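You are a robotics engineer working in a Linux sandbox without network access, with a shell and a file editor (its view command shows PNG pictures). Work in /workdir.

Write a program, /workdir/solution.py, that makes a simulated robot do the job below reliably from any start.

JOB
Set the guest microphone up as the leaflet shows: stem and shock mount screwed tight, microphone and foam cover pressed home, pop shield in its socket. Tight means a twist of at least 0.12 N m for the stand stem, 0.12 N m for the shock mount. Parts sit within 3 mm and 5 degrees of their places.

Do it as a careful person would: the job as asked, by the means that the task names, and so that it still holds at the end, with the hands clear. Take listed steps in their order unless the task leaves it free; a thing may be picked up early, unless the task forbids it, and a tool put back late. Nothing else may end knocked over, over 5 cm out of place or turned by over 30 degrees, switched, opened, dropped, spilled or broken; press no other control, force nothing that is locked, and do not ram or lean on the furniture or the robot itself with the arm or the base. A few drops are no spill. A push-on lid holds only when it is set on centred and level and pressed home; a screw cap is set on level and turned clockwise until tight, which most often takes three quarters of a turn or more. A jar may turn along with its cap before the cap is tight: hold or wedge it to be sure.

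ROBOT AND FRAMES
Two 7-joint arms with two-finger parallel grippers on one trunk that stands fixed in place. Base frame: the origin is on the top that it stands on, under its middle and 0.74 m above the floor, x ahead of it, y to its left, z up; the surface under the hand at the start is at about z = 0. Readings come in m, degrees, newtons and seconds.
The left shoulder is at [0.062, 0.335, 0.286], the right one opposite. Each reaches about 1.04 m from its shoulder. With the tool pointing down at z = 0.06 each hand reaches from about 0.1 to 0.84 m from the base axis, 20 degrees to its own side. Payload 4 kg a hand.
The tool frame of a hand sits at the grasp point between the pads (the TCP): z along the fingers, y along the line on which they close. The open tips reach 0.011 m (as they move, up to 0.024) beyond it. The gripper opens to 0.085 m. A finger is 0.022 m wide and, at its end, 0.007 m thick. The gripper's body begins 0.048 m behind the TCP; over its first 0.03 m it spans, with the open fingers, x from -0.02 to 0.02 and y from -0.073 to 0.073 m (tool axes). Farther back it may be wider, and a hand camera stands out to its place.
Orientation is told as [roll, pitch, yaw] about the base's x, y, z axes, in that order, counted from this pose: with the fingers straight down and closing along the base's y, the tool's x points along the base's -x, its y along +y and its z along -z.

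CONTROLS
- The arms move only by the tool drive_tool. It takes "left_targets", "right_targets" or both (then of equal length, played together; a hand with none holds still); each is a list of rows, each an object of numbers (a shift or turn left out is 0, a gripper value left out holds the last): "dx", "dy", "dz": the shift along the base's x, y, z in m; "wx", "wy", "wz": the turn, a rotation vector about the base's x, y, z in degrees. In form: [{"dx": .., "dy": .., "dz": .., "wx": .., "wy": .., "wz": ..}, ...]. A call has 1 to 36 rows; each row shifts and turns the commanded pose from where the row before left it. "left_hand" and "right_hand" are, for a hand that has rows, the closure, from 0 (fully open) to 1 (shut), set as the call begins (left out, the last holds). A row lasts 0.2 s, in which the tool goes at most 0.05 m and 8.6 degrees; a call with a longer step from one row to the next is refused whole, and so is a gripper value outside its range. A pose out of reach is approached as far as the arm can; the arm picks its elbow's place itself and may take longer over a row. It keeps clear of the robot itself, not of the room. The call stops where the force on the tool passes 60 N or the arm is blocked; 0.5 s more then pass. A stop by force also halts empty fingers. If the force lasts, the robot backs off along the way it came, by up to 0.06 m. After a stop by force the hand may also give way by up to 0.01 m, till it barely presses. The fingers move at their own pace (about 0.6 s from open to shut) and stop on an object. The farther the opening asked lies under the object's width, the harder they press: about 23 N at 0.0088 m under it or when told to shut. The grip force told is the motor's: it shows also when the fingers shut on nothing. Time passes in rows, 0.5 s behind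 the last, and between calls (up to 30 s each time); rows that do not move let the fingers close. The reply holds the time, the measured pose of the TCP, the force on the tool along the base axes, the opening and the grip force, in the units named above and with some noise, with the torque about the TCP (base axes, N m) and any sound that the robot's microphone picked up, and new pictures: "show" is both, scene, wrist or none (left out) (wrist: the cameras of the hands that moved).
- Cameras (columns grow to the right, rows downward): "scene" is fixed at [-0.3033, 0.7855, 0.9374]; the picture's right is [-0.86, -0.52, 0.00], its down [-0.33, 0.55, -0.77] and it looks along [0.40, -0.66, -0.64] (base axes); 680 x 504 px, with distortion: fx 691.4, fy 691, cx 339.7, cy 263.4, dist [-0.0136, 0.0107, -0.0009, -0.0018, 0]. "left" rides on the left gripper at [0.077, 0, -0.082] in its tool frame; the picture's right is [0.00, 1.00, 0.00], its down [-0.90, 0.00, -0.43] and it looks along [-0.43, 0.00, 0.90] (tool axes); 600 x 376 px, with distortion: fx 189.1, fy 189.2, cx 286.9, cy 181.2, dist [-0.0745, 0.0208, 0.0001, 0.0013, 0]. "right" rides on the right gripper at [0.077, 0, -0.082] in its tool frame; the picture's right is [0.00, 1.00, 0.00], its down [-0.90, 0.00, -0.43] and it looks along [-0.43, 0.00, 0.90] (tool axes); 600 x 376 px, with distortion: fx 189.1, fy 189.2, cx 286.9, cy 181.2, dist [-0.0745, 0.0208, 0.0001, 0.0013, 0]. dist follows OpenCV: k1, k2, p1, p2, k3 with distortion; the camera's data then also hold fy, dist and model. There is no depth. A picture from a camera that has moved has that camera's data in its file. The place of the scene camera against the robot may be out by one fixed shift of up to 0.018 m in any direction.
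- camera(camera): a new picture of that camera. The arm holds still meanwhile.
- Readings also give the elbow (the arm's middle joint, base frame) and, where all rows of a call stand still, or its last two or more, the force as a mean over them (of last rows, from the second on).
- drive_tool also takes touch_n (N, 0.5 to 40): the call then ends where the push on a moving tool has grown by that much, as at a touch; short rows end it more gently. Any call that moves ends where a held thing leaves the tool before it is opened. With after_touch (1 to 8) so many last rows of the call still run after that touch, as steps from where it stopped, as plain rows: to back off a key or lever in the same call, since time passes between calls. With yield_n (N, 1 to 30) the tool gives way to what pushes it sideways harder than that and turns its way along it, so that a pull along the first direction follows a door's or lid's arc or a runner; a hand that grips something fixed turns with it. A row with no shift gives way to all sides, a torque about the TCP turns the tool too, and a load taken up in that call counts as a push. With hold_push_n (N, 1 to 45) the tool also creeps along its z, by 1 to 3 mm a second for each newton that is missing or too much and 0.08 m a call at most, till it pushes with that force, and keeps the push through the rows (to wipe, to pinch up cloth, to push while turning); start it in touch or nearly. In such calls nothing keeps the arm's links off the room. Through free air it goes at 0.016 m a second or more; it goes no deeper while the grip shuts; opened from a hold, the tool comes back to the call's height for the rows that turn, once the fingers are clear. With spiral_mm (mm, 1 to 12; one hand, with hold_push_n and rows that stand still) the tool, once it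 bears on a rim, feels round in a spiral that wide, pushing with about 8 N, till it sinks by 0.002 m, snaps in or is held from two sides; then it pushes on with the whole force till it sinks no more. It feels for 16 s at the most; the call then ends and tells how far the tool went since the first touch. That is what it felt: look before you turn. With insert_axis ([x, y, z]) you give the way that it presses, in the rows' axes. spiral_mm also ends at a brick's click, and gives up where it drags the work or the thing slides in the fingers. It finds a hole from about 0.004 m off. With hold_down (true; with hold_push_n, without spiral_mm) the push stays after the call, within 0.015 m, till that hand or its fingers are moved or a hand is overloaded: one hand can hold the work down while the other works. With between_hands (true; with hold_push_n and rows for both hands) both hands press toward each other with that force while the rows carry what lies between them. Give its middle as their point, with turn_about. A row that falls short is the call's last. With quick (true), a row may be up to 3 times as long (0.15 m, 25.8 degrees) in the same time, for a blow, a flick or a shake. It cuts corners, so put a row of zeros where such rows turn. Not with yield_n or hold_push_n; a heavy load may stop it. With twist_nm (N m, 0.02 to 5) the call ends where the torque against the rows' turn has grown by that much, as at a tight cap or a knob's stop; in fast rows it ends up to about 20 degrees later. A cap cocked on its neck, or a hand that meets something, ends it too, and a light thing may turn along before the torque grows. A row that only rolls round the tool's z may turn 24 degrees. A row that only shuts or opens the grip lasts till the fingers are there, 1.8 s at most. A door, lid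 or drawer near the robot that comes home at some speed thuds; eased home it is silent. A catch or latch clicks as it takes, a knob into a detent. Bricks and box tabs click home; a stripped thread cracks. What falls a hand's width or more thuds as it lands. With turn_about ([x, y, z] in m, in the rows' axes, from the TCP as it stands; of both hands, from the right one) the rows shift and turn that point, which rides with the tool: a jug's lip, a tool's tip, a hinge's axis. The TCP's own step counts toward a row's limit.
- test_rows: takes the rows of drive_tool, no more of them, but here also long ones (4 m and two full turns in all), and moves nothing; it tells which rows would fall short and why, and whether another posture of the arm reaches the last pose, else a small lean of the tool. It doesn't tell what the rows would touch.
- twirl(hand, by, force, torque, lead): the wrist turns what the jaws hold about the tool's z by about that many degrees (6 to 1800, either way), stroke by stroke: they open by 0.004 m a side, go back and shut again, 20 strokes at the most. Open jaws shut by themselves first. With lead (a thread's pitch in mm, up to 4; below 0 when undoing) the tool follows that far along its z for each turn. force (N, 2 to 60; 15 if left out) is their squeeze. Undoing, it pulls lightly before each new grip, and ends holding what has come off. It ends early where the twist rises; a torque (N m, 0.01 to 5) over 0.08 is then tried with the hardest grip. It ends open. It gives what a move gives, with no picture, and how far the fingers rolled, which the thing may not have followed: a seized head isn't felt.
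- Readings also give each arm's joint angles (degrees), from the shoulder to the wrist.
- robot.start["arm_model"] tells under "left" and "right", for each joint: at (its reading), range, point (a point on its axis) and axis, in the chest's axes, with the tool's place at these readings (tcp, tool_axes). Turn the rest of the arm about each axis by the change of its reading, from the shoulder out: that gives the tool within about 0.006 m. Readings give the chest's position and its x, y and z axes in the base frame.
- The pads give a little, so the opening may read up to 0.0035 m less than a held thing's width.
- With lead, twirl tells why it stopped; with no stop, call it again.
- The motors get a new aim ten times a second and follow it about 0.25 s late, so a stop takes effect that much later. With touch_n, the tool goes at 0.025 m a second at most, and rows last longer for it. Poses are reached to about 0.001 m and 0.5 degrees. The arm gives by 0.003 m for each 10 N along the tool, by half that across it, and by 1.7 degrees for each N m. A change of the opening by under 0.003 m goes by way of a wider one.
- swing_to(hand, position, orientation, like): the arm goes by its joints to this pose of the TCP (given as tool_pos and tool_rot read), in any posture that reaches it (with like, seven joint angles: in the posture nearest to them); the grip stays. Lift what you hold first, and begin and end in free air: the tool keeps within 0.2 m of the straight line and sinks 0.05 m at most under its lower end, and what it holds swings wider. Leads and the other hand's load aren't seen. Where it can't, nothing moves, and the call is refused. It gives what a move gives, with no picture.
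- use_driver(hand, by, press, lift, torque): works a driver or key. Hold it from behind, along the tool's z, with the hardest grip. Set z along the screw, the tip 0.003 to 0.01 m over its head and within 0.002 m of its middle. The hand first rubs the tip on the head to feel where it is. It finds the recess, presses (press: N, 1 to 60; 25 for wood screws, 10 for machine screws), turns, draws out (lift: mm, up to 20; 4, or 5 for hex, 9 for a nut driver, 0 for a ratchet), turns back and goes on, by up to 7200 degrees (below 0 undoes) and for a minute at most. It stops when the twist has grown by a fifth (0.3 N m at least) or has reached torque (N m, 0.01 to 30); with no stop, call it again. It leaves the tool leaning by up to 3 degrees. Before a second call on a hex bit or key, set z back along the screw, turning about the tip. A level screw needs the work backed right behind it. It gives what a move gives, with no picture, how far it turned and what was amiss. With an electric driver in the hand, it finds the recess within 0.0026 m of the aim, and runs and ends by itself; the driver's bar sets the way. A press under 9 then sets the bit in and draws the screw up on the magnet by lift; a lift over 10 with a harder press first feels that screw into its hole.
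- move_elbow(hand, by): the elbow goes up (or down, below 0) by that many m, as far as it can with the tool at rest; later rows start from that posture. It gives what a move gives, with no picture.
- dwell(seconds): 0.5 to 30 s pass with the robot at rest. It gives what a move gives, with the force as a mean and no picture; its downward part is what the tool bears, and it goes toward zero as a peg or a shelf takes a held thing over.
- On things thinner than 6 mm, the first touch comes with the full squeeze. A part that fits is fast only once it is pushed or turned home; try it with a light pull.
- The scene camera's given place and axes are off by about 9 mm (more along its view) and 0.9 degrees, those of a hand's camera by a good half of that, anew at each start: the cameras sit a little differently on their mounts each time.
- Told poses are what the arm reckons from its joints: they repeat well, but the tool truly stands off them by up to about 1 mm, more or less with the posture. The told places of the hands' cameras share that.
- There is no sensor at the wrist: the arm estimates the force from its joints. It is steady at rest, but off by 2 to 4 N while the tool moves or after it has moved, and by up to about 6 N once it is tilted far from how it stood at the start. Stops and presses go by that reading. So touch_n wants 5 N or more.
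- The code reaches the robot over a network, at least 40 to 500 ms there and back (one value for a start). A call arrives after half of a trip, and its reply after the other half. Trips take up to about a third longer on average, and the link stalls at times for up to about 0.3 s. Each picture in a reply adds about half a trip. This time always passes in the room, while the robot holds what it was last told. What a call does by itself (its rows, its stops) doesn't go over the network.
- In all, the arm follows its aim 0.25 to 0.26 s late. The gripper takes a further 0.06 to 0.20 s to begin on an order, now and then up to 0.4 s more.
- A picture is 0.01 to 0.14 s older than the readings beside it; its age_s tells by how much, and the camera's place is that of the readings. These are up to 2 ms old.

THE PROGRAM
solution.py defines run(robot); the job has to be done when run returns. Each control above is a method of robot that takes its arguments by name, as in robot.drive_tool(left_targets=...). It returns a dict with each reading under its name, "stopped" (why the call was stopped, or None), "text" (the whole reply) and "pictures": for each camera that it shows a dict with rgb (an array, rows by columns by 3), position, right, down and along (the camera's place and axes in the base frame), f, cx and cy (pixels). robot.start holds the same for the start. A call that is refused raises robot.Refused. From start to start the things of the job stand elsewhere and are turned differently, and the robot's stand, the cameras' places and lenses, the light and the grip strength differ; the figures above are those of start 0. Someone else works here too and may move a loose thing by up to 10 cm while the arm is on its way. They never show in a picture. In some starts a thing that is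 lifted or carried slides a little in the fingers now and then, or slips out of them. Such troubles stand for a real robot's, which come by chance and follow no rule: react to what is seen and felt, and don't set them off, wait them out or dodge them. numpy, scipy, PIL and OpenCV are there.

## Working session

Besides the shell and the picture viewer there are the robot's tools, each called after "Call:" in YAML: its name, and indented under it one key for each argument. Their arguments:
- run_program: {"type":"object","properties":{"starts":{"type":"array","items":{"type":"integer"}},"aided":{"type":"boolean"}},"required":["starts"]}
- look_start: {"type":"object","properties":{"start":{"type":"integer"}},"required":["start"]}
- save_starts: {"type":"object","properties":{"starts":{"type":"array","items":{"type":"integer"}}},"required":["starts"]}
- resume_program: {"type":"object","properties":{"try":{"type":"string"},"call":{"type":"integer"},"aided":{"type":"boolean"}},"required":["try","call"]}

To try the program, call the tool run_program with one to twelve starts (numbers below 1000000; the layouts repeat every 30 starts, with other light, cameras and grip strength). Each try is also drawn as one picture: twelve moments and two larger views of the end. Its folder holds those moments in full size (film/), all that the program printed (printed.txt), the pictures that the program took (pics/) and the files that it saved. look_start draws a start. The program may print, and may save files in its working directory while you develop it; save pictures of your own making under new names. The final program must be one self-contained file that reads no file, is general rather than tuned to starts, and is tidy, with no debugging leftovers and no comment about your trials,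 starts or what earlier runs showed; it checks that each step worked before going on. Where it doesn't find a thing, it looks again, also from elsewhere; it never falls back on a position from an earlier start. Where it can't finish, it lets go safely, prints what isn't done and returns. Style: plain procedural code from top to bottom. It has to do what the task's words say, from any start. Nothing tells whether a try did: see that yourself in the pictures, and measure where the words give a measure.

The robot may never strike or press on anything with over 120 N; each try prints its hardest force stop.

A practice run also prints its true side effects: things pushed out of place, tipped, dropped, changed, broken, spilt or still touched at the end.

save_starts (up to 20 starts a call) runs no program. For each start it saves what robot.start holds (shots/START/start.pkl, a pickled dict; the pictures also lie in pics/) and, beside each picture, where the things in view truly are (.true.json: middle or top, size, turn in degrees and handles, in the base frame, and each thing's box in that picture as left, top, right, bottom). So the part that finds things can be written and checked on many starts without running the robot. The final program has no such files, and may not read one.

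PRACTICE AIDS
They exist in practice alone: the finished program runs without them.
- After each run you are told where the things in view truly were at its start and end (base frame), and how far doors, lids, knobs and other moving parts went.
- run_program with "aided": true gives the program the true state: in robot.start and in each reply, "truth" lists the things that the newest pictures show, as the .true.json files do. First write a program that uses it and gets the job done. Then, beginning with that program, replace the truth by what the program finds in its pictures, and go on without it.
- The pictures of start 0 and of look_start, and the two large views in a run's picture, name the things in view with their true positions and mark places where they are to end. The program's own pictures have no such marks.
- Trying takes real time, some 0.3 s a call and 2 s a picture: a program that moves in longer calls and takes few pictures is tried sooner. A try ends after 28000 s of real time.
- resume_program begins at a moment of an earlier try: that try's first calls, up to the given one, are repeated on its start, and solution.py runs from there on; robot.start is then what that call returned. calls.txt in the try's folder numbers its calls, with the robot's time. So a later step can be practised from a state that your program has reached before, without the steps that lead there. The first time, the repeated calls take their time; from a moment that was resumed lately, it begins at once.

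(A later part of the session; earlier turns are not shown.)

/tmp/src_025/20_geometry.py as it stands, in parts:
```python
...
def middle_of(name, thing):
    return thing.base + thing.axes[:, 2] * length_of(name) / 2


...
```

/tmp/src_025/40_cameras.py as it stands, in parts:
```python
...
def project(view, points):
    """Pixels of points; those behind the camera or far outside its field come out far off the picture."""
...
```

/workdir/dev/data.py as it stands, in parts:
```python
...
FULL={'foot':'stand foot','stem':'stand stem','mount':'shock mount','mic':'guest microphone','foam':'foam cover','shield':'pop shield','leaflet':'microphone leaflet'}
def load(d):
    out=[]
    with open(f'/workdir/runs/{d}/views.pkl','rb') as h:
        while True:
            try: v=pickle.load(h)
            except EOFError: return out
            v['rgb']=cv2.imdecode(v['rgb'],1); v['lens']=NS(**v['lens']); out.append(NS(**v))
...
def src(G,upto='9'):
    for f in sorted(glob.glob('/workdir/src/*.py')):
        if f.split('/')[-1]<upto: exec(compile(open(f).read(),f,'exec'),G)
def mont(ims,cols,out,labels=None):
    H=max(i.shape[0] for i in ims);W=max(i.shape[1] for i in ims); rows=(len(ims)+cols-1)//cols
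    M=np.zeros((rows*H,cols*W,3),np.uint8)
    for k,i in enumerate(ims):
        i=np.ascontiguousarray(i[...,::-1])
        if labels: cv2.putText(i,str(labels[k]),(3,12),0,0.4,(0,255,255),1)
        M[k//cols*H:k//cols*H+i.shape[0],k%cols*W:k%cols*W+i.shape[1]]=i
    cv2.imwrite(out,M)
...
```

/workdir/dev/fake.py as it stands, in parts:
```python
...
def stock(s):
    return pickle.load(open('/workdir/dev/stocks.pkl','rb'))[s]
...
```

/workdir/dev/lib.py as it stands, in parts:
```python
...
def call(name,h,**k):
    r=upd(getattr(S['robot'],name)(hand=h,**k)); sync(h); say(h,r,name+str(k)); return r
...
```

```bash
cd /workdir && cat dev/data.py dev/y3.py dev/h5.py dev/mont.py | cut -c1-260
```

```text
import pickle,glob,sys,re,numpy as np,cv2
from types import SimpleNamespace as NS
FULL={'foot':'stand foot','stem':'stand stem','mount':'shock mount','mic':'guest microphone','foam':'foam cover','shield':'pop shield','leaflet':'microphone leaflet'}
def load(d):
    out=[]
    with open(f'/workdir/runs/{d}/views.pkl','rb') as h:
        while True:
            try: v=pickle.load(h)
            except EOFError: return out
            v['rgb']=cv2.imdecode(v['rgb'],1); v['lens']=NS(**v['lens']); out.append(NS(**v))
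def dirs():
    D={}
    for d in sorted(glob.glob('/workdir/runs/01[89]_*')+glob.glob('/workdir/runs/020_*')): D[int(d.split('start')[1])]=d.split('/')[-1]
    return dict(sorted(D.items()))
def src(G,upto='9'):
    for f in sorted(glob.glob('/workdir/src/*.py')):
        if f.split('/')[-1]<upto: exec(compile(open(f).read(),f,'exec'),G)
def mont(ims,cols,out,labels=None):
    H=max(i.shape[0] for i in ims);W=max(i.shape[1] for i in ims); rows=(len(ims)+cols-1)//cols
    M=np.zeros((rows*H,cols*W,3),np.uint8)
    for k,i in enumerate(ims):
        i=np.ascontiguousarray(i[...,::-1])
        if labels: cv2.putText(i,str(labels[k]),(3,12),0,0.4,(0,255,255),1)
        M[k//cols*H:k//cols*H+i.shape[0],k%cols*W:k%cols*W+i.shape[1]]=i
    cv2.imwrite(out,M)
def truething(G,v,n):
    t=v.truth[FULL[n]]; c=np.array(t['centre']); h=G['heading']
    if t['tilt']>30: return None
    return G['thing_at'](np.r_[c[:2],t['foot_top_z'][0]]-(0.0025*h(t['yaw']) if n=='foot' else 0),t['yaw'])
def draw(G,v,n,thing,w=120,sc=3,edges=None):
    p,nn=G['outline'](v,n,thing); u=G['pixels_of'](v,thing,p); c=np.clip(u.mean(0),0,[600,376]).round()
    im=cv2.getRectSubPix(v.rgb,(w+1,w+1),tuple(map(float,c))); im=np.clip((im/255.)**0.7*255,0,255).astype(np.uint8); im=cv2.resize(im,None,fx=sc,fy=sc,interpolation=cv2.INTER_CUBIC)
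    for q in (u-c+w/2+0.5)*sc-0.5: cv2.circle(im,tuple(int(x*8) for x in q),6,(0,255,0),-1,cv2.LINE_AA,3)
    return im
def truething(G,v,n):
    t=v.truth[FULL[n]]; c=np.array(t['centre']); h=G['heading']
    if t['tilt']>30:
        y=t['yaw']+LYING.get((n,int(t['yaw'])),90); return G['thing_at'](c-h(y)*G['length_of'](n)/2,y,90)
    return G['thing_at'](np.r_[c[:2],t['foot_top_z'][0]]-(0.0025*h(t['yaw']) if n=='foot' else 0),t['yaw'])
LYING={('stem',-51):-90,('mic',143):-90}
def trueleaflet(G,v):
    t=v.truth['microphone leaflet']; y=t['yaw']+90; return G['thing_at'](np.array(t['centre'])*[1,1,0]-G['heading'](y)*0.193/2,y)
def calibrated(G,s):
    C=pickle.load(open('/workdir/dev/cal.pkl','rb')); V=load(dirs()[s])
    for v in V[::-1]: v.truth={**V[-1].truth,**v.truth}
    for v in V: G['aim_camera'](v,C[s,v.hand]); v.smooth=cv2.GaussianBlur(v.rgb.astype(np.float32)@G['OPPONENT_COLOURS'].T,(0,0),0.7)
    return V
def fresh(): return NS(held=None,things={},on_stand=[],leaflet=None,corrections={},table_shades={},ruled_out={})
def surveyed(G,s):
    V=load(dirs()[s]); job=fresh()
    for v in V[::-1]: v.truth={**V[-1].truth,**v.truth}
    return job,[G['develop'](job,v) for v in V if v.tag=='survey'],V
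from data import *
G={}; src(G); g=NS(**G)
A=pickle.load(open('feet.pkl','rb')); ims=[]
def prep(v):
    v.rgb=cv2.imdecode(v.rgb,1); job=fresh(); job.corrections=v.corrections; job.table_shades=v.shades; G['develop'](job,v); G['where']=lambda job,hand:v.tool
    job.held=NS(**v.held) if v.held else None; job.on_stand=list(v.on_stand); job.things={n:NS(**t) for n,t in v.things.items()}; return job
if __name__=='__main__':
  for run in sys.argv[1:]:
    for v in [v for v in A if v.run==run and v.held and v.held['name']=='shield'][:2]:
        job=prep(v); G['set_stand'](job,v.foot); f=G['refine'](job,[v],'foot',v.foot)
        c=G['pixels_of'](v,v.foot,np.array([[0.055,0,0.03]]))[0].round().astype(int); S=8; x0,y0=c[0]-28,c[1]-28
        im=cv2.resize(np.clip((v.rgb[y0:y0+56,x0:x0+56,::-1]/255.)**0.6*255,0,255).astype(np.uint8),None,fx=S,fy=S,interpolation=cv2.INTER_CUBIC)
        for th,col in((v.foot,(0,255,0)),(f,(0,0,255))):
            for q in G['pixels_of'](v,th,G['outline'](v,'foot',th)[0]): cv2.circle(im,(int((q[0]+.5-x0)*S),int((q[1]+.5-y0)*S)),2,col,-1)
        cv2.putText(im,f"{v.run} {v.tag} {g.wrap(g.bearing(f.axes[:,0])-g.bearing(v.foot.axes[:,0])):.1f}",(5,20),0,0.6,(255,0,0),2); ims.append(im)
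  cv2.imwrite('/workdir/pics/a.png',np.vstack([np.hstack(ims[i:i+4]) for i in range(0,len(ims),4)]))
from data import *
import os
G={}; src(G); g=NS(**G); np.set_printoptions(precision=1,suppress=True,linewidth=200)
A=pickle.load(open('held.pkl','rb')); name=sys.argv[1]; ims=[]; cnt={}
for v in A:
    if v.name!=name: continue
    cnt[v.run]=cnt.get(v.run,0)+1
    if cnt[v.run]>4: continue
    v.rgb=cv2.imdecode(v.rgb,1); job=fresh(); job.corrections=v.corrections; job.table_shades=v.shades; G['develop'](job,v); G['where']=lambda job,hand:v.tool
    ref=v.first['base'] if np.abs(v.first['base']-v.true.base).max()<0.0025 else v.true.base*[1,0,1]
    job.held=NS(**{**v.first,'base':ref}); a=G['held_thing'](job); G['fit_held'](job,v); b=G['held_thing'](job)
    e=(job.held.base-ref)*1000
    if np.abs(e).max()<2.8 and len(ims)>0: continue
    im=cv2.resize(v.rgb[:,:,::-1],None,fx=4,fy=4,interpolation=cv2.INTER_CUBIC)
    for th,c in((a,(0,255,0)),(b,(0,0,255))):
        for q in G['pixels_of'](v,th,G['marks_of'](v,name,th)[0]): cv2.circle(im,(int((q[0]+.5)*4),int((q[1]+.5)*4)),1,c,-1)
    im=im[560:1160,940:1380].copy(); cv2.putText(im,f"{v.run} {v.call} {e}",(5,20),0,0.55,(0,0,255),2); ims.append(im)
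ims=ims[:8]; ims+=[0*ims[0]]*(-len(ims)%4)
cv2.imwrite('/workdir/pics/a.png',np.vstack([np.hstack(ims[i:i+4]) for i in range(0,len(ims),4)]))
import sys,cv2,numpy as np
# usage: mont.py out cols scale files...
out,cols,sc=sys.argv[1],int(sys.argv[2]),float(sys.argv[3])
ims=[]
for f in sys.argv[4:]:
    crop=None
    if '@' in f: f,c=f.split('@'); crop=list(map(int,c.split(',')))
    i=cv2.imread(f)
    if crop: i=i[crop[1]:crop[3],crop[0]:crop[2]]
    i=cv2.resize(i,None,fx=sc,fy=sc,interpolation=cv2.INTER_CUBIC)
    cv2.putText(i,f.split('/')[-1][:-4],(3,14),0,0.5,(0,255,255),1)
    ims.append(i)
H=max(i.shape[0] for i in ims);W=max(i.shape[1] for i in ims)
rows=(len(ims)+cols-1)//cols
M=np.zeros((rows*H,cols*W,3),np.uint8)
for k,i in enumerate(ims): M[k//cols*H:k//cols*H+i.shape[0],k%cols*W:k%cols*W+i.shape[1]]=i
cv2.imwrite(out,M)
```

```bash
cd /workdir/dev && cat > r1.py <<'EOF'
# r1.py RUN name call... : replay recognise on recorded views
from data import *
G={}; src(G); g=NS(**G); np.set_printoptions(precision=4,suppress=True,linewidth=200)
def rebuild(run,v):
    S=pickle.load(open(f'/workdir/runs/{run}/stock.pkl','rb'))
    job=NS(**S); job.corrections=v.corrections; job.table_shades=v.shades; job.ruled_out={}; G['develop'](job,v); G['where']=lambda job,hand:v.tool
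    job.held=NS(**v.held) if v.held else None; job.on_stand=list(v.on_stand); job.things={n:NS(**t) for n,t in v.things.items()}; return job
def desc(n,t): return f"mid{g.middle_of(n,t)} z{t.base[2]:.4f} ax{t.axes[:,2].round(2)} q{getattr(t,'quality',-1):.2f}"
if __name__=='__main__':
  run,name=sys.argv[1:3]; ims=[]
  for v in load(run):
    if v.call not in map(int,sys.argv[3:]): continue
    job=rebuild(run,v); near=g.middle_of(name,job.things[name]); print(v.call,'near',near,'true',v.truth[FULL[name]]['centre'],v.truth[FULL[name]]['tilt'])
    found=G['guesses'](job,[v],name,near); im=cv2.resize(v.rgb,None,fx=2,fy=2,interpolation=cv2.INTER_CUBIC)
    best=None
    for t,s in found:
        print('  guess',desc(name,t),round(s,2))
        for va in G['variants'](job,v,name,t):
            f=G['refine'](job,[v],name,va); print('     ',desc(name,f),np.round(f.match,2))
            if best is None or f.quality>best.quality: best=f
    if best:
        for q in G['pixels_of'](v,best,G['outline'](v,name,best)[0]): cv2.circle(im,(int((q[0]+.5)*2),int((q[1]+.5)*2)),1,(0,255,0),-1)
    c=(g.project(v,np.array(v.truth[FULL[name]]['centre']))*2).astype(int); c=np.clip(c,220,[980,532])
    ims.append(im[c[1]-220:c[1]+220,c[0]-220:c[0]+220])
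  mont(ims,3,'/workdir/pics/a.png')
EOF
python r1.py 025_start12 mount 165 168 172 207 211 214
```

```text
165 near [0.272 0.36  0.024] true [0.266, 0.36, 0.036] 0
  guess mid[0.268 0.348 0.024] z0.0000 ax[0. 0. 1.] q-1.00 0.72
      mid[0.2685 0.3468 0.024 ] z0.0000 ax[0. 0. 1.] q0.30 [0.33]
      mid[0.2636 0.3495 0.024 ] z0.0480 ax[ 0.  0. -1.] q0.44 [0.47]
      mid[0.2683 0.354  0.036 ] z0.0120 ax[0. 0. 1.] q0.24 [0.29]
      mid[0.2698 0.3502 0.036 ] z0.0600 ax[ 0.  0. -1.] q0.36 [0.4]
  guess mid[0.2643 0.3446 0.0272] z0.0272 ax[0.31 0.95 0.  ] q-1.00 0.76
      mid[0.2639 0.3462 0.0272] z0.0272 ax[0.38 0.92 0.  ] q0.30 [0.32]
      mid[0.2742 0.3677 0.032 ] z0.0360 ax[-0.29 -0.94 -0.17] q0.33 [0.43]
      mid[0.2635 0.3468 0.0306] z0.0259 ax[0.35 0.92 0.2 ] q0.39 [0.43]
      mid[0.274  0.3701 0.0392] z0.0392 ax[-0.32 -0.95 -0.  ] q0.26 [0.37]
168 near [0.272 0.36  0.024] true [0.266, 0.36, 0.036] 0
  guess mid[0.272 0.364 0.024] z0.0000 ax[0. 0. 1.] q-1.00 0.38
      mid[0.2679 0.3596 0.024 ] z0.0000 ax[0. 0. 1.] q0.34 [0.65]
      mid[0.2694 0.3616 0.024 ] z0.0480 ax[ 0.  0. -1.] q0.37 [0.49]
      mid[0.2681 0.357  0.036 ] z0.0120 ax[0. 0. 1.] q0.52 [1.]
      mid[0.2683 0.3611 0.036 ] z0.0600 ax[ 0.  0. -1.] q0.46 [0.69]
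  guess mid[0.2703 0.3551 0.0272] z0.0272 ax[ 0.81 -0.59  0.  ] q-1.00 0.55
      mid[0.2715 0.3559 0.0272] z0.0272 ax[ 0.91 -0.41  0.  ] q0.33 [0.4]
      mid[0.2892 0.3385 0.0272] z0.0272 ax[-0.75  0.66 -0.  ] q0.10 [0.19]
      mid[0.2702 0.3562 0.0392] z0.0392 ax[ 0.89 -0.46  0.  ] q0.38 [0.47]
      mid[0.2902 0.3389 0.0392] z0.0392 ax[-0.77  0.64 -0.  ] q0.11 [0.21]
172 near [0.272 0.36  0.024] true [0.266, 0.36, 0.036] 0
  guess mid[0.272 0.38  0.024] z0.0000 ax[0. 0. 1.] q-1.00 0.73
      mid[0.2721 0.378  0.024 ] z0.0000 ax[0. 0. 1.] q0.42 [0.45]
      mid[0.2708 0.3808 0.024 ] z0.0480 ax[ 0.  0. -1.] q0.37 [0.42]
      mid[0.2751 0.3609 0.036 ] z0.0120 ax[0. 0. 1.] q0.41 [0.44]
      mid[0.2688 0.3708 0.036 ] z0.0600 ax[ 0.  0. -1.] q0.35 [0.41]
  guess mid[0.274  0.3904 0.0272] z0.0272 ax[ 0.5  -0.87  0.  ] q-1.00 0.77
      mid[0.276  0.3901 0.0272] z0.0272 ax[ 0.68 -0.73  0.  ] q0.28 [0.3]
      mid[0.2767 0.3698 0.0272] z0.0272 ax[-0.21  0.98 -0.  ] q0.36 [0.39]
      mid[0.273  0.3745 0.0392] z0.0392 ax[ 0.75 -0.67  0.  ] q0.36 [0.39]
      mid[0.2818 0.354  0.0392] z0.0392 ax[-0.36  0.93 -0.  ] q0.37 [0.44]
207 near [0.279  0.3951 0.0272] true [0.266, 0.36, 0.036] 0
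  guess mid[0.26  0.36  0.024] z0.0000 ax[0. 0. 1.] q-1.00 0.64
      mid[0.2621 0.3592 0.024 ] z0.0000 ax[0. 0. 1.] q0.38 [0.47]
      mid[0.2617 0.361  0.024 ] z0.0480 ax[ 0.  0. -1.] q0.35 [0.44]
      mid[0.2667 0.3598 0.036 ] z0.0120 ax[0. 0. 1.] q0.94 [1.]
      mid[0.2605 0.3638 0.036 ] z0.0600 ax[ 0.  0. -1.] q0.36 [0.43]
  guess mid[0.2667 0.3559 0.0272] z0.0272 ax[ 0.1  -0.99  0.  ] q-1.00 0.72
      mid[0.2687 0.3538 0.0272] z0.0272 ax[ 0.1 -1.   0. ] q0.29 [0.32]
      mid[0.2678 0.3346 0.0272] z0.0272 ax[-0.09  1.   -0.  ] q0.23 [0.29]
      mid[0.2676 0.3581 0.0392] z0.0392 ax[ 0.11 -0.99  0.  ] q0.22 [0.25]
      mid[0.2705 0.333  0.0392] z0.0392 ax[-0.12  0.99 -0.  ] q0.13 [0.17]
211 near [0.279  0.3951 0.0272] true [0.266, 0.36, 0.036] 0
  guess mid[0.268 0.364 0.024] z0.0000 ax[0. 0. 1.] q-1.00 0.44
      mid[0.2667 0.3574 0.024 ] z0.0000 ax[0. 0. 1.] q0.38 [0.69]
      mid[0.2651 0.356  0.024 ] z0.0480 ax[ 0.  0. -1.] q0.59 [0.79]
      mid[0.2672 0.3599 0.036 ] z0.0120 ax[0. 0. 1.] q0.50 [1.]
      mid[0.2662 0.358  0.036 ] z0.0600 ax[ 0.  0. -1.] q0.57 [0.76]
  guess mid[0.2723 0.3545 0.0272] z0.0272 ax[ 0.98 -0.21  0.  ] q-1.00 0.58
      mid[0.2719 0.3538 0.0272] z0.0272 ax[1.   0.07 0.  ] q0.27 [0.33]
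      mid[0.2936 0.3487 0.0272] z0.0272 ax[-0.97  0.24 -0.  ] q0.13 [0.31]
      mid[0.2687 0.3587 0.0392] z0.0392 ax[ 1. -0.  0.] q0.41 [0.53]
      mid[0.2942 0.3513 0.0392] z0.0392 ax[-0.97  0.23 -0.  ] q0.12 [0.3]
214 near [0.279  0.3951 0.0272] true [0.266, 0.36, 0.036] 0
  guess mid[0.264 0.36  0.024] z0.0000 ax[0. 0. 1.] q-1.00 0.74
      mid[0.2661 0.3574 0.024 ] z0.0000 ax[0. 0. 1.] q0.34 [0.39]
      mid[0.2674 0.3531 0.024 ] z0.0480 ax[ 0.  0. -1.] q0.49 [0.56]
      mid[0.2669 0.3592 0.036 ] z0.0120 ax[0. 0. 1.] q0.91 [0.94]
      mid[0.2676 0.3551 0.036 ] z0.0600 ax[ 0.  0. -1.] q0.56 [0.65]
  guess mid[0.2703 0.3489 0.0272] z0.0272 ax[0.81 0.59 0.  ] q-1.00 0.77
      mid[0.2713 0.3496 0.0272] z0.0272 ax[0.83 0.57 0.  ] q0.42 [0.45]
      mid[0.2903 0.362  0.0272] z0.0272 ax[-0.68 -0.73 -0.  ] q0.16 [0.2]
      mid[0.2693 0.3557 0.0392] z0.0392 ax[0.8  0.59 0.  ] q0.34 [0.37]
      mid[0.2872 0.3641 0.0392] z0.0392 ax[-0.85 -0.53 -0.  ] q0.20 [0.26]
```

View /workdir/pics/a.png

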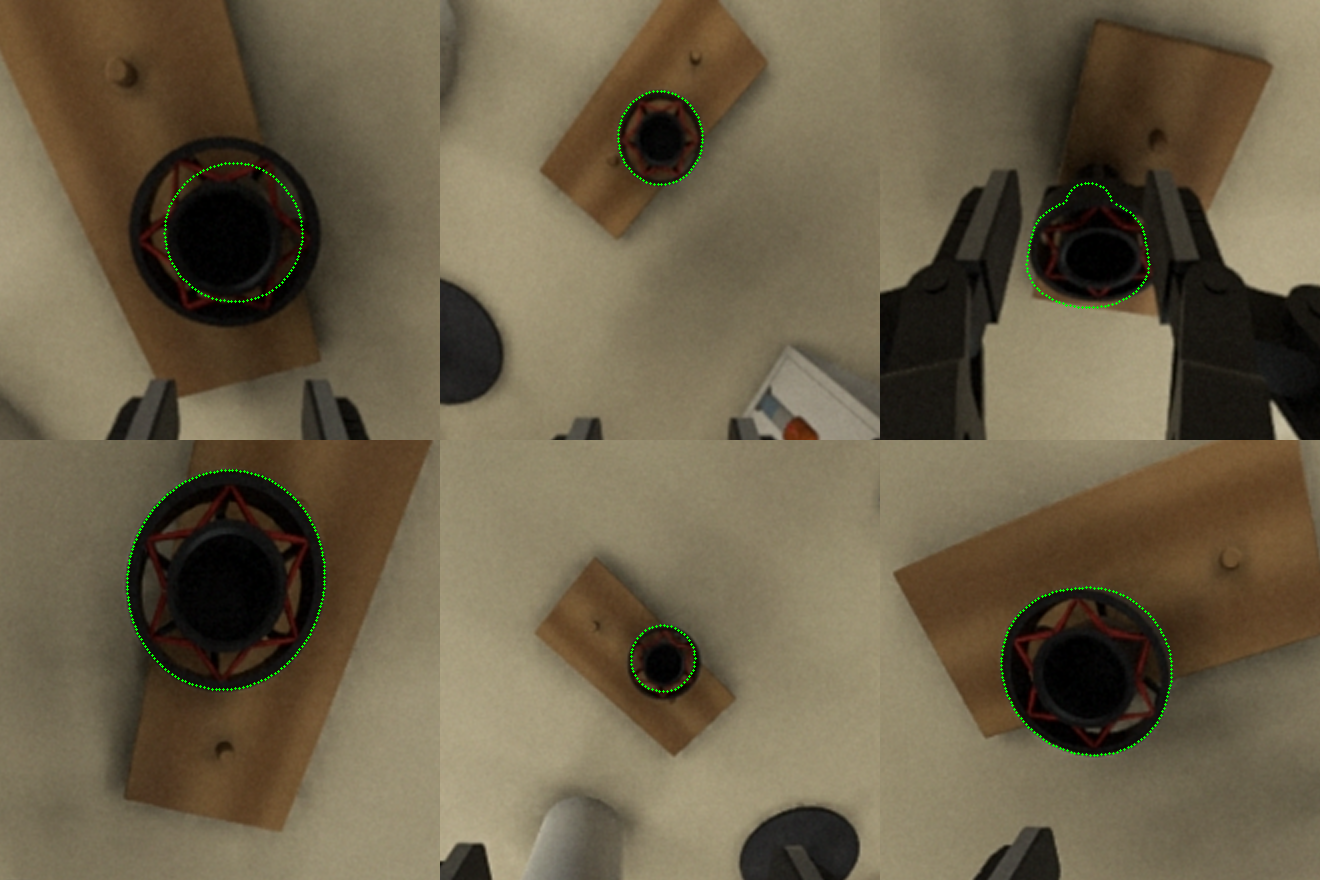

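```bash
cd /workdir && grep -n 'install\|SETBACK\|= take\|= fit_held\|= recognise\|= feel_depth\|set_down\|= guess_place' runs/025_start26/log.txt | cut -c1-250 | head -70; ls runs/025_start26 runs/025_start26/film | head -40
```

```text
37:  = guess_place foot mid[0.3775,-0.0923,0.019] z0.0000 y-174.0 t0.0 q-1.00 TRUE [0.374,-0.099,0.019] y-172.0 t0 z0.0 cpu11.4
40:  = guess_place foot mid[0.3775,-0.1003,0.019] z0.0000 y-174.0 t0.0 q-1.00 TRUE [0.374,-0.099,0.019] y-172.0 t0 z0.0 cpu12.3
41:  = guess_place foam mid[0.18,-0.344,0.027] z0.0000 y0.0 t0.0 q-1.00 TRUE [0.181,-0.343,0.027] y95.0 t0 z0.0 cpu1.3
42:  = guess_place shield mid[0.272,-0.604,0.128] z0.0130 y108.0 t0.0 q-1.00 TRUE [0.27,-0.602,0.128] y-75.0 t0 z0.013 cpu15.7
43:  = guess_place mount mid[0.072,0.1991,0.0272] z0.0272 y132.0 t90.0 q-1.00 TRUE [0.068,0.197,0.027] y37.0 t90 z-0.012 cpu2.4
44:  = guess_place mic mid[0.368,-0.22,0.0575] z0.0000 y0.0 t0.0 q-1.00 TRUE [0.365,-0.219,0.058] y-95.0 t0 z0.0 cpu3.9
45:  = guess_place stem mid[0.136,0.024,0.0115] z0.0115 y-141.2 t90.0 q-1.00 TRUE [0.137,0.025,0.012] y-51.0 t90 z-0.002 cpu2.5
49:  = recognise foot mid[0.3774,-0.0995,0.019] z0.0000 y-173.0 t0.0 q0.57 TRUE [0.374,-0.099,0.019] y-172.0 t0 z0.0 cpu3.0
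78:  = recognise foot mid[0.3761,-0.0995,0.019] z0.0000 y-171.2 t0.0 q0.58 TRUE [0.374,-0.099,0.019] y-172.0 t0 z0.0 cpu3.3
98:  = take_stock 
105:> install stem
110:  = recognise stem mid[0.1378,0.0247,0.0113] z0.0136 y-142.6 t93.6 q0.51 TRUE [0.137,0.025,0.012] y-51.0 t90 z-0.002 cpu1.8
120:  = take stem held stem base[0.046,0.0,0.0032] axis[-0.966,-0.0,0.257] mid[0.1371,0.0256,0.0562] z0.0585 y-141.5 t93.6 q-1.00 TRUE [0.137,0.026,0.056] y-51.0 t90 z0.043 cpu1.3
121:>>> set_down
123:  = fit_held held stem base[0.0463,-0.0003,0.0046] axis[-0.977,-0.0,0.214] mid[0.1368,0.0258,0.0562] z0.0569 y-141.4 t91.1 q-1.00 TRUE [0.137,0.026,0.056] y-51.0 t90 z0.042 cpu0.2
126:!! SETBACK in travel left : the stem slipped out of the fingers
130:> install stem
136:  = recognise stem mid[0.1127,-0.082,0.0115] z0.0115 y-168.9 t90.0 q0.56 TRUE [0.112,-0.081,0.012] y104.0 t90 z-0.003 cpu0.8
139:  = recognise stem mid[0.1153,-0.0813,0.0115] z0.0115 y-168.5 t90.0 q0.49 TRUE [0.112,-0.081,0.012] y104.0 t90 z-0.003 cpu1.1
148:  = take stem held stem base[-0.0292,0.0,0.0146] axis[1.0,-0.0,-0.005] mid[0.1118,-0.082,0.0578] z0.0578 y-166.1 t90.0 q-1.00 TRUE [0.112,-0.082,0.057] y104.0 t90 z0.043 cpu1.3
149:>>> set_down
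151:  = fit_held held stem base[-0.0296,0.0,0.0152] axis[1.0,-0.0,0.001] mid[0.1122,-0.0811,0.0559] z0.0561 y-166.1 t90.4 q-1.00 TRUE [0.111,-0.081,0.057] y104.0 t90 z0.042 cpu0.4
154:  = fit_held held stem base[-0.0299,-0.0007,0.015] axis[1.0,-0.0,-0.005] mid[0.1218,-0.1151,0.0474] z0.0474 y-59.9 t89.9 q-1.00 TRUE [0.122,-0.116,0.048] y-150.0 t90 z0.033 cpu0.3
162:  = recognise stem mid[0.1202,-0.1174,0.0115] z0.0115 y-60.6 t90.0 q0.73 TRUE [0.12,-0.117,0.012] y-150.0 t90 z-0.004 cpu0.8
171:  = take stem held stem base[-0.019,0.0,0.0445] axis[0.702,-0.0,-0.712] mid[0.118,-0.1185,0.0568] z0.0568 y-59.5 t90.0 q-1.00 TRUE [0.118,-0.118,0.057] y-149.0 t90 z0.042 cpu0.8
178:  = fit_held held stem base[-0.0165,-0.0009,0.0415] axis[0.698,-0.0,-0.716] mid[0.3944,-0.0465,0.1077] z0.0717 y-92.1 t0.4 q-1.00 TRUE [0.393,-0.046,0.103] y-159.0 t1 z0.067 cpu0.3
185:  = feel_depth -0.0046 held stem base[-0.0197,-0.0009,0.0448] axis[0.698,-0.0,-0.716] mid[0.3719,-0.0958,0.0781] z0.0421 y-92.2 t0.5 q-1.00 TRUE [0.371,-0.096,0.078] y-159.0 t1 z0.042 cpu0.0
190:  = fit_held held stem base[-0.015,-0.001,0.0467] axis[0.646,-0.0,-0.763] mid[0.3922,-0.0503,0.1057] z0.0697 y-92.2 t3.6 q-1.00 TRUE [0.392,-0.048,0.104] y-159.0 t1 z0.068 cpu0.2
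197:  = feel_depth -0.002 held stem base[-0.0163,-0.001,0.0483] axis[0.646,-0.0,-0.763] mid[0.3704,-0.0979,0.078] z0.0420 y-92.4 t0.5 q-1.00 TRUE [0.37,-0.095,0.079] y-160.0 t5 z0.041 cpu0.0
198:  = fit_held held stem base[-0.0134,-0.001,0.0489] axis[0.617,-0.0,-0.787] mid[0.3701,-0.0991,0.0793] z0.0434 y-92.4 t1.7 q-1.00 TRUE [0.37,-0.095,0.079] y-160.0 t5 z0.041 cpu0.3
269:!! SETBACK in feel_in : the stem did not go in
272:> install stem
278:  = fit_held held stem base[-0.013,-0.001,0.0459] axis[0.626,-0.0,-0.779] mid[0.3834,-0.0393,0.1059] z0.0699 y-82.5 t0.6 q-1.00 TRUE [0.383,-0.037,0.101] y-152.0 t6 z0.063 cpu0.3
285:  = feel_depth -0.006 held stem base[-0.0168,-0.001,0.0506] axis[0.626,-0.0,-0.779] mid[0.3706,-0.0981,0.0775] z0.0415 y-82.1 t0.1 q-1.00 TRUE [0.37,-0.095,0.078] y-152.0 t6 z0.041 cpu0.0
290:  = fit_held held stem base[-0.0154,-0.0003,0.0507] axis[0.613,-0.0,-0.79] mid[0.4298,-0.0759,0.1052] z0.0693 y-142.6 t1.1 q-1.00 TRUE [0.432,-0.074,0.105] y147.0 t6 z0.068 cpu0.3
297:  = feel_depth -0.0009 held stem base[-0.016,-0.0003,0.0515] axis[0.613,-0.0,-0.79] mid[0.3737,-0.0933,0.078] z0.0420 y-142.6 t0.1 q-1.00 TRUE [0.376,-0.091,0.079] y147.0 t7 z0.041 cpu0.0
298:  = fit_held held stem base[-0.0151,-0.0002,0.0512] axis[0.608,-0.0,-0.794] mid[0.3733,-0.0932,0.0787] z0.0427 y-142.6 t0.4 q-1.00 TRUE [0.376,-0.091,0.079] y147.0 t7 z0.041 cpu0.2
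368:!! SETBACK in feel_in : the stem did not go in
371:> install stem
373:>>> set_down
375:  = fit_held held stem base[-0.0194,0.0,0.0427] axis[0.711,-0.0,-0.704] mid[0.3818,-0.0946,0.1013] z0.0656 y-142.4 t7.7 q-1.00 TRUE [0.382,-0.094,0.097] y147.0 t7 z0.06 cpu0.3
378:  = fit_held held stem base[-0.019,0.0,0.0436] axis[0.697,-0.0,-0.717] mid[0.3996,0.0803,0.0706] z0.0346 y-139.9 t0.9 q-1.00 TRUE [0.399,0.08,0.068] y150.0 t1 z0.031 cpu0.3
386:  = recognise stem mid[0.3998,0.0805,0.036] z0.0000 y0.0 t0.0 q0.77 TRUE [0.399,0.081,0.036] y150.0 t0 z0.0 cpu0.3
398:  = take stem held stem base[0.0007,-0.0,0.0445] axis[-0.002,0.0,-1.0] mid[0.4009,0.0809,0.0815] z0.0455 y-0.0 t0.1 q-1.00 TRUE [0.401,0.081,0.082] y150.0 t0 z0.046 cpu1.1
401:!! SETBACK in travel left : the stem slipped out of the fingers
404:> install stem
410:  = recognise stem mid[0.4001,0.0747,0.036] z0.0000 y0.0 t0.0 q0.82 TRUE [0.4,0.075,0.036] y160.0 t0 z0.0 cpu0.4
413:  = recognise stem mid[0.4004,0.0746,0.036] z0.0000 y0.0 t0.0 q0.69 TRUE [0.4,0.075,0.036] y160.0 t0 z0.0 cpu0.3
422:  = take stem held stem base[-0.0003,-0.0,0.044] axis[-0.002,0.0,-1.0] mid[0.4006,0.0741,0.0821] z0.0461 y0.0 t0.1 q-1.00 TRUE [0.4,0.074,0.058] y154.0 t1 z0.022 cpu0.7
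429:  = fit_held held stem base[-0.0002,-0.001,0.0653] axis[0.023,0.0,-1.0] mid[0.3372,-0.0367,0.0823] z0.0463 y-132.2 t1.4 q-1.00 TRUE [0.336,-0.035,0.08] y22.0 t1 z0.044 cpu0.3
436:  = feel_depth -0.0025 held stem base[-0.0003,-0.001,0.0678] axis[0.023,0.0,-1.0] mid[0.3714,-0.1028,0.0781] z0.0421 y-132.3 t0.0 q-1.00 TRUE [0.37,-0.101,0.078] y22.0 t1 z0.042 cpu0.0
437:  = fit_held held stem base[-0.0022,-0.0009,0.0678] axis[0.023,0.0,-1.0] mid[0.3703,-0.1013,0.0781] z0.0421 y-132.3 t0.0 q-1.00 TRUE [0.37,-0.101,0.078] y22.0 t1 z0.042 cpu0.4
444:  = fit_held held stem base[-0.0026,-0.0007,0.0689] axis[0.016,0.0,-1.0] mid[0.3764,-0.0983,0.067] z0.0310 y-132.3 t0.3 q-1.00 TRUE [0.376,-0.099,0.068] y22.0 t0 z0.032 cpu0.4
486:> install mount
500:  = recognise mount mid[0.0693,0.198,0.0272] z0.0272 y127.1 t90.0 q0.76 TRUE [0.068,0.197,0.027] y37.0 t90 z-0.012 cpu0.7
509:  = take mount held mount base[0.0366,-0.0,-0.0105] axis[-0.966,0.0,0.257] mid[0.069,0.1977,0.0727] z0.0726 y126.7 t89.9 q-1.00 TRUE [0.07,0.196,0.049] y3.0 t46 z0.004 cpu0.9
510:>>> set_down
512:  = fit_held held mount base[0.0455,0.0005,0.0073] axis[-0.965,0.0,0.263] mid[0.0712,0.194,0.0526] z0.0528 y126.7 t90.4 q-1.00 TRUE [0.07,0.196,0.048] y3.0 t46 z0.004 cpu0.4
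515:  = fit_held held mount base[0.0434,0.0007,0.0222] axis[-0.965,0.0,0.263] mid[0.2373,0.2787,0.0481] z0.0481 y-150.0 t90.0 q-1.00 TRUE [0.24,0.281,0.058] y86.0 t46 z0.013 cpu0.2
524:  = recognise mount None cpu1.0
528:  = recognise mount None cpu0.8
533:  = recognise mount None cpu1.0
560:  = guess_place mount mid[0.245,0.2489,0.0272] z0.0272 y-24.0 t90.0 q-1.00 TRUE [0.25,0.272,0.025] y61.0 t54 z-0.013 cpu1.5
563:  = recognise mount None cpu0.6
567:  = recognise mount None cpu0.6
571:  = recognise mount None cpu0.6
597:  = guess_place mount mid[0.4263,-0.8031,0.0272] z0.0272 y36.0 t90.0 q-1.00 TRUE [0.25,0.272,0.025] y61.0 t54 z-0.013 cpu1.8
600:  = recognise mount None cpu0.3
605:  = recognise mount None cpu0.2
606:!! SETBACK in locate mount : the mount was not found
runs/025_start26:
calls.txt
film
film.png
log.txt
pics
printed.txt
solution.py
stock.pkl
views.pkl

runs/025_start26/film:
00_0s.png
01_104s.png
02_260s.png
03_493s.png
04_956s.png
05_1314s.png
06_1624s.png
07_2224s.png
08_3040s.png
09_3738s.png
10_4373s.png
11_4886s.png
```

```bash
cd /workdir/dev && cat > r2.py <<'EOF'
# r2.py RUN name from to : crops round the true place of a part in the recorded views
from r1 import *
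run,name=sys.argv[1:3]; ims=[]; labels=[]
for v in load(run):
    if not int(sys.argv[3])<=v.call<=int(sys.argv[4]) or v.tag=='survey': continue
    G['aim_camera'](v,v.corrections[v.hand]); t=v.truth[FULL[name]]; p=np.array(t['centre']); c=g.project(v,p); w=int(np.clip(0.075*189/np.linalg.norm(p-v.place),30,110))
    im=cv2.getRectSubPix(v.rgb,(2*w,2*w),tuple(map(float,np.clip(c,0,[599,375])))); im=np.clip((im/255.)**0.6*255,0,255).astype(np.uint8)
    ims.append(cv2.resize(im,(330,330),interpolation=cv2.INTER_CUBIC)); labels.append(f"{v.call} {v.tag} t{t['tilt']} y{t['yaw']}")
mont(ims[:12],4,'/workdir/pics/a.png',labels)
EOF
sed -n '486,540p' ../runs/025_start26/log.txt | grep -o '^[0-9]* ' | sed -n '1p;$p'; python r2.py 025_start26 mount 385 470
```

```text
405 
453 
```

View /workdir/pics/a.png

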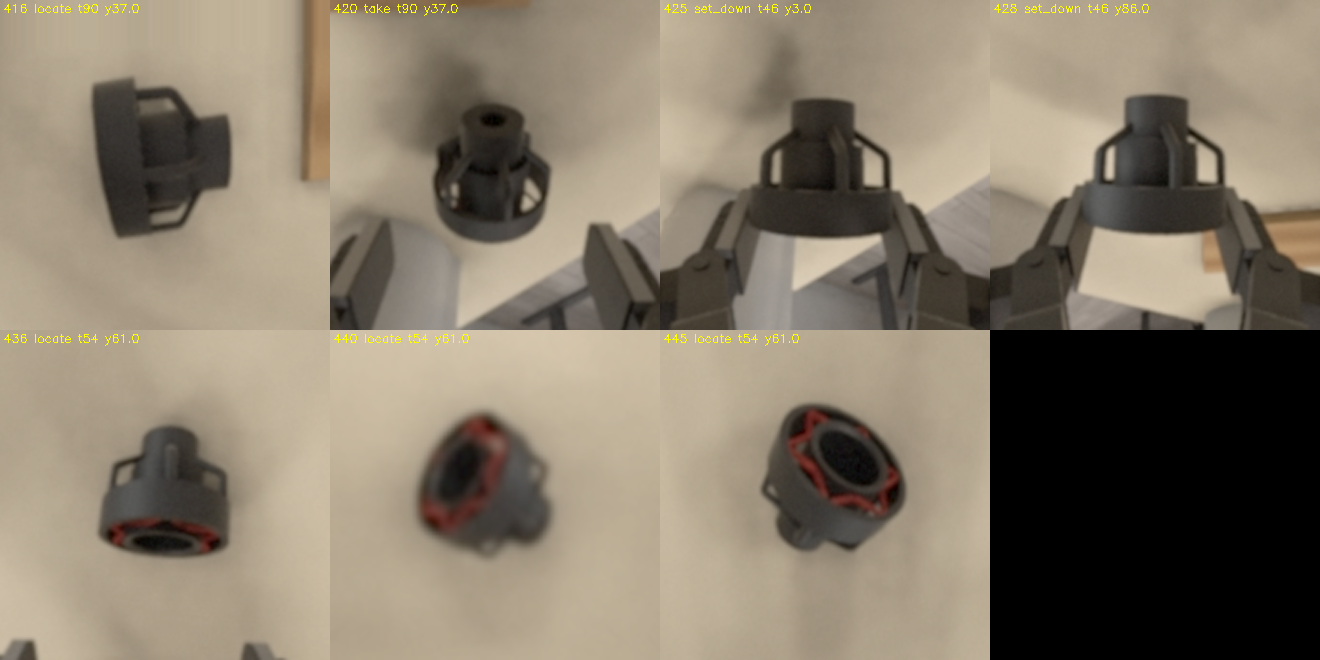

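```bash
cd /workdir/dev && cat h2.py h4.py d3.py | cut -c1-300; ls -la *.pkl; ls ../runs | tr '\n' ' '; du -sh ../runs; df -h /workdir | tail -1
```

```text
# collect in-hand views with the true in-hand pose
from data import *
G={}; src(G); g=NS(**G); out=[]
for d in sorted(glob.glob('/workdir/runs/02[1-9]_*')+glob.glob('/workdir/runs/03*')):
    d=d.split('/')[-1]
    try: V=load(d)
    except FileNotFoundError: continue
    first=None
    for v in V:
        if not v.held or v.hand!=v.held['hand']: first=None; continue
        n=v.held['name']; t=v.truth[FULL[n]]; R=g.tool_axes(v.tool)
        if first is None: first=dict(v.held)
        ax=R@first['axes']; est=np.degrees(np.arccos(np.clip(ax[2,2],-1,1)))
        if abs(est-t['tilt'])>2.5 or g.gap(t['centre'],v.tool)>0.1: continue
        v.true=NS(base=(np.array(t['centre'])-v.tool[:3])@R-first['axes'][:,2]*g.length_of(n)/2,axes=first['axes']); v.first=first; v.run=d; v.name=n
        v.rgb=cv2.imencode('.png',v.rgb)[1]; del v.truth; out.append(v)
pickle.dump(out,open('held.pkl','wb'))
from collections import Counter; print(Counter(v.name for v in out))
from data import *
import time,os
G={}; src(G); g=NS(**G); np.set_printoptions(precision=1,suppress=True,linewidth=200)
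if os.path.exists('new.py') and not os.environ.get('OLD'): exec(open('new.py').read(),G)
A=pickle.load(open('held.pkl','rb')); rng=np.random.default_rng(0)
for name in sys.argv[1:]:
    E={k:[] for k in('none','slid','touch','swung')}; t0=time.time(); cnt={}; Q=[]
    for v in A:
        if v.name!=name or v.tag==os.environ.get("SKIP"): continue
        cnt[v.run]=cnt.get(v.run,0)+1
        if cnt[v.run]>4: continue
        v.rgb=cv2.imdecode(v.rgb,1); job=fresh(); job.corrections=v.corrections; job.table_shades=v.shades; G['develop'](job,v); G['where']=lambda job,hand:v.tool
        ref=v.first['base'] if np.abs(v.first['base']-v.true.base).max()<0.0025 else v.true.base*[1,0,1]
        for kind in E:
            d=np.array([rng.normal(0,0.002),0,rng.uniform(-0.017,0.008)]) if kind=='slid' else np.array([rng.normal(0,0.002),0,rng.normal(0,0.0004)]) if kind=='touch' else np.zeros(3)
            T=g.spin(1,rng.uniform(-12,12) if kind=='swung' else 0)
            job.held=NS(**{**v.first,'base':T@(ref+d),'axes':T@v.first['axes']})
            G['fit_held'](job,v,felt=kind=='touch'); ok=True
            e=(job.held.base-ref)*1000; tilt=np.degrees(np.arcsin(np.linalg.norm(np.cross(job.held.axes[:,2],v.first['axes'][:,2]))))
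            E[kind].append([*e,tilt,ok])
            if os.environ.get('V')==kind and (not ok or np.abs(e).max()>3 or tilt>3): print('  ',v.run,v.call,f'sl{g.slant_of(v.tool):.0f}',d*1000,e,round(tilt,1),ok)
    for k,e in E.items():
        e=np.array(e); print(name,k,len(e),'mean',e[:,:3].mean(0),'p50',np.percentile(np.abs(e[:,:4]),50,axis=0),'p90',np.percentile(np.abs(e[:,:4]),90,axis=0),'max',np.abs(e[:,:4]).max(0),'fail',int((e[:,4]==0).sum()),f'{(time.time()-t0)/len(e)/4:.1f}s')
import os; os.environ['OMP_NUM_THREADS']='1'; os.environ['OPENBLAS_NUM_THREADS']='1'
import sys; sys.path.insert(0,'/workdir/dev'); from data import *; src(globals()); G=globals(); import time
from multiprocessing import Pool
cv2.setNumThreads(1); C=pickle.load(open('/workdir/dev/cal.pkl','rb'))
def one(s):
    job,S,V=surveyed(G,s); map_table(job,S); job.leaflet=trueleaflet(G,S[0]); map_wood(job,S); line=f'{s:2d}'; t=time.time(); job.corrections={h:C[s,h] for h in SIDE}; out=[]
    for n in ('stem','mic','mount'):
        vs=[v for v in V if v.tag==('calib' if n=='foot' else n)]
        for k,v in enumerate(vs[:1]+vs[2:3]):
            develop(job,v); job.things={m:truething(G,v,m) for m in PARTS}; T=job.things[n]
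            R=recognise(job,v,n,middle_of(n,T)+[.005,-.005,0])
            def wrong(b):
                e=np.linalg.norm(middle_of(n,b)-middle_of(n,T))*1000; ang=np.degrees(np.arccos(np.clip(b.axes[:,2]@T.axes[:,2],-1,1)))
                if n in('foot','shield'): ang+=abs(wrap((bearing(b.axes[:,0])-bearing(T.axes[:,0]))*(1+(n=='shield'))))/(1+(n=='shield'))
                return f'e{e:.0f}a{ang:.0f}' if e>5 or ang>5 else ''
            good=max([b.quality for b in R if not wrong(b)],default=0); bad=max([(b.quality,wrong(b)) for b in R if wrong(b)],default=(0,''))
            out.append((n,k,good,bad[0]))
            if good<0.55 or bad[0]>good-0.08: line+=f' |{n}{k} {good:.2f} vs {bad[0]:.2f} {bad[1]}'
    return line+f' t{time.time()-t:.0f}',out
if __name__=='__main__':
    O=[]
    with Pool(2) as p:
        for l,o in p.imap(one,[int(a) for a in sys.argv[1:]] or list(dirs())): print(l,flush=True); O+=o
    for n in PARTS:
        for k in (0,1): print(n,k,np.percentile([o[2] for o in O if o[:2]==(n,k)] or [0],[0,10,50]).round(2),np.percentile([o[3] for o in O if o[:2]==(n,k)] or [0],[50,90,100]).round(2),end='  ')
        print()
-rw-r--r-- 1 agent agent      4501 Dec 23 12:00 cal.pkl
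-rw-r--r-- 1 agent agent   1624164 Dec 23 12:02 col.pkl
-rw-r--r-- 1 agent agent 167015635 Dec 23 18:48 feet.pkl
-rw-r--r-- 1 agent agent  75735765 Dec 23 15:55 held.pkl
-rw-r--r-- 1 agent agent  30626610 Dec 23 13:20 stocks.pkl
003_start2 004_start2 005_start3 006_start3 007_start3 008_start3 009_start3 010_start0 010_start1 010_start5 010_start6 011_start25 012_start25 013_start25 014_start25 015_start25 016_start25 017_start25 018_start15 018_start6 018_start9 019_start0 019_start1 019_start10 019_start11 019_start12 019_start2 019_start3 019_start4 019_start5 019_start7 019_start8 019_start9 020_start13 020_start14 020_start16 020_start17 020_start18 020_start19 020_start20 020_start21 020_start22 020_start23 020_start24 020_start26 021_start0 022_start1 022_start10 022_start11 022_start12 022_start2 022_start3 022_start4 022_start5 022_start6 022_start7 022_start8 022_start9 023_start9 024_start12 024_start13 024_start14 024_start15 024_start16 024_start17 024_start18 024_start19 024_start20 024_start21 024_start22 024_start9 025_start12 025_start13 025_start14 025_start2 025_start22 025_start23 025_start24 025_start25 025_start26 025_start27 025_start28 025_start29 2.2G	../runs
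/dev/vda        252G  4.0G   78G   5% /
```

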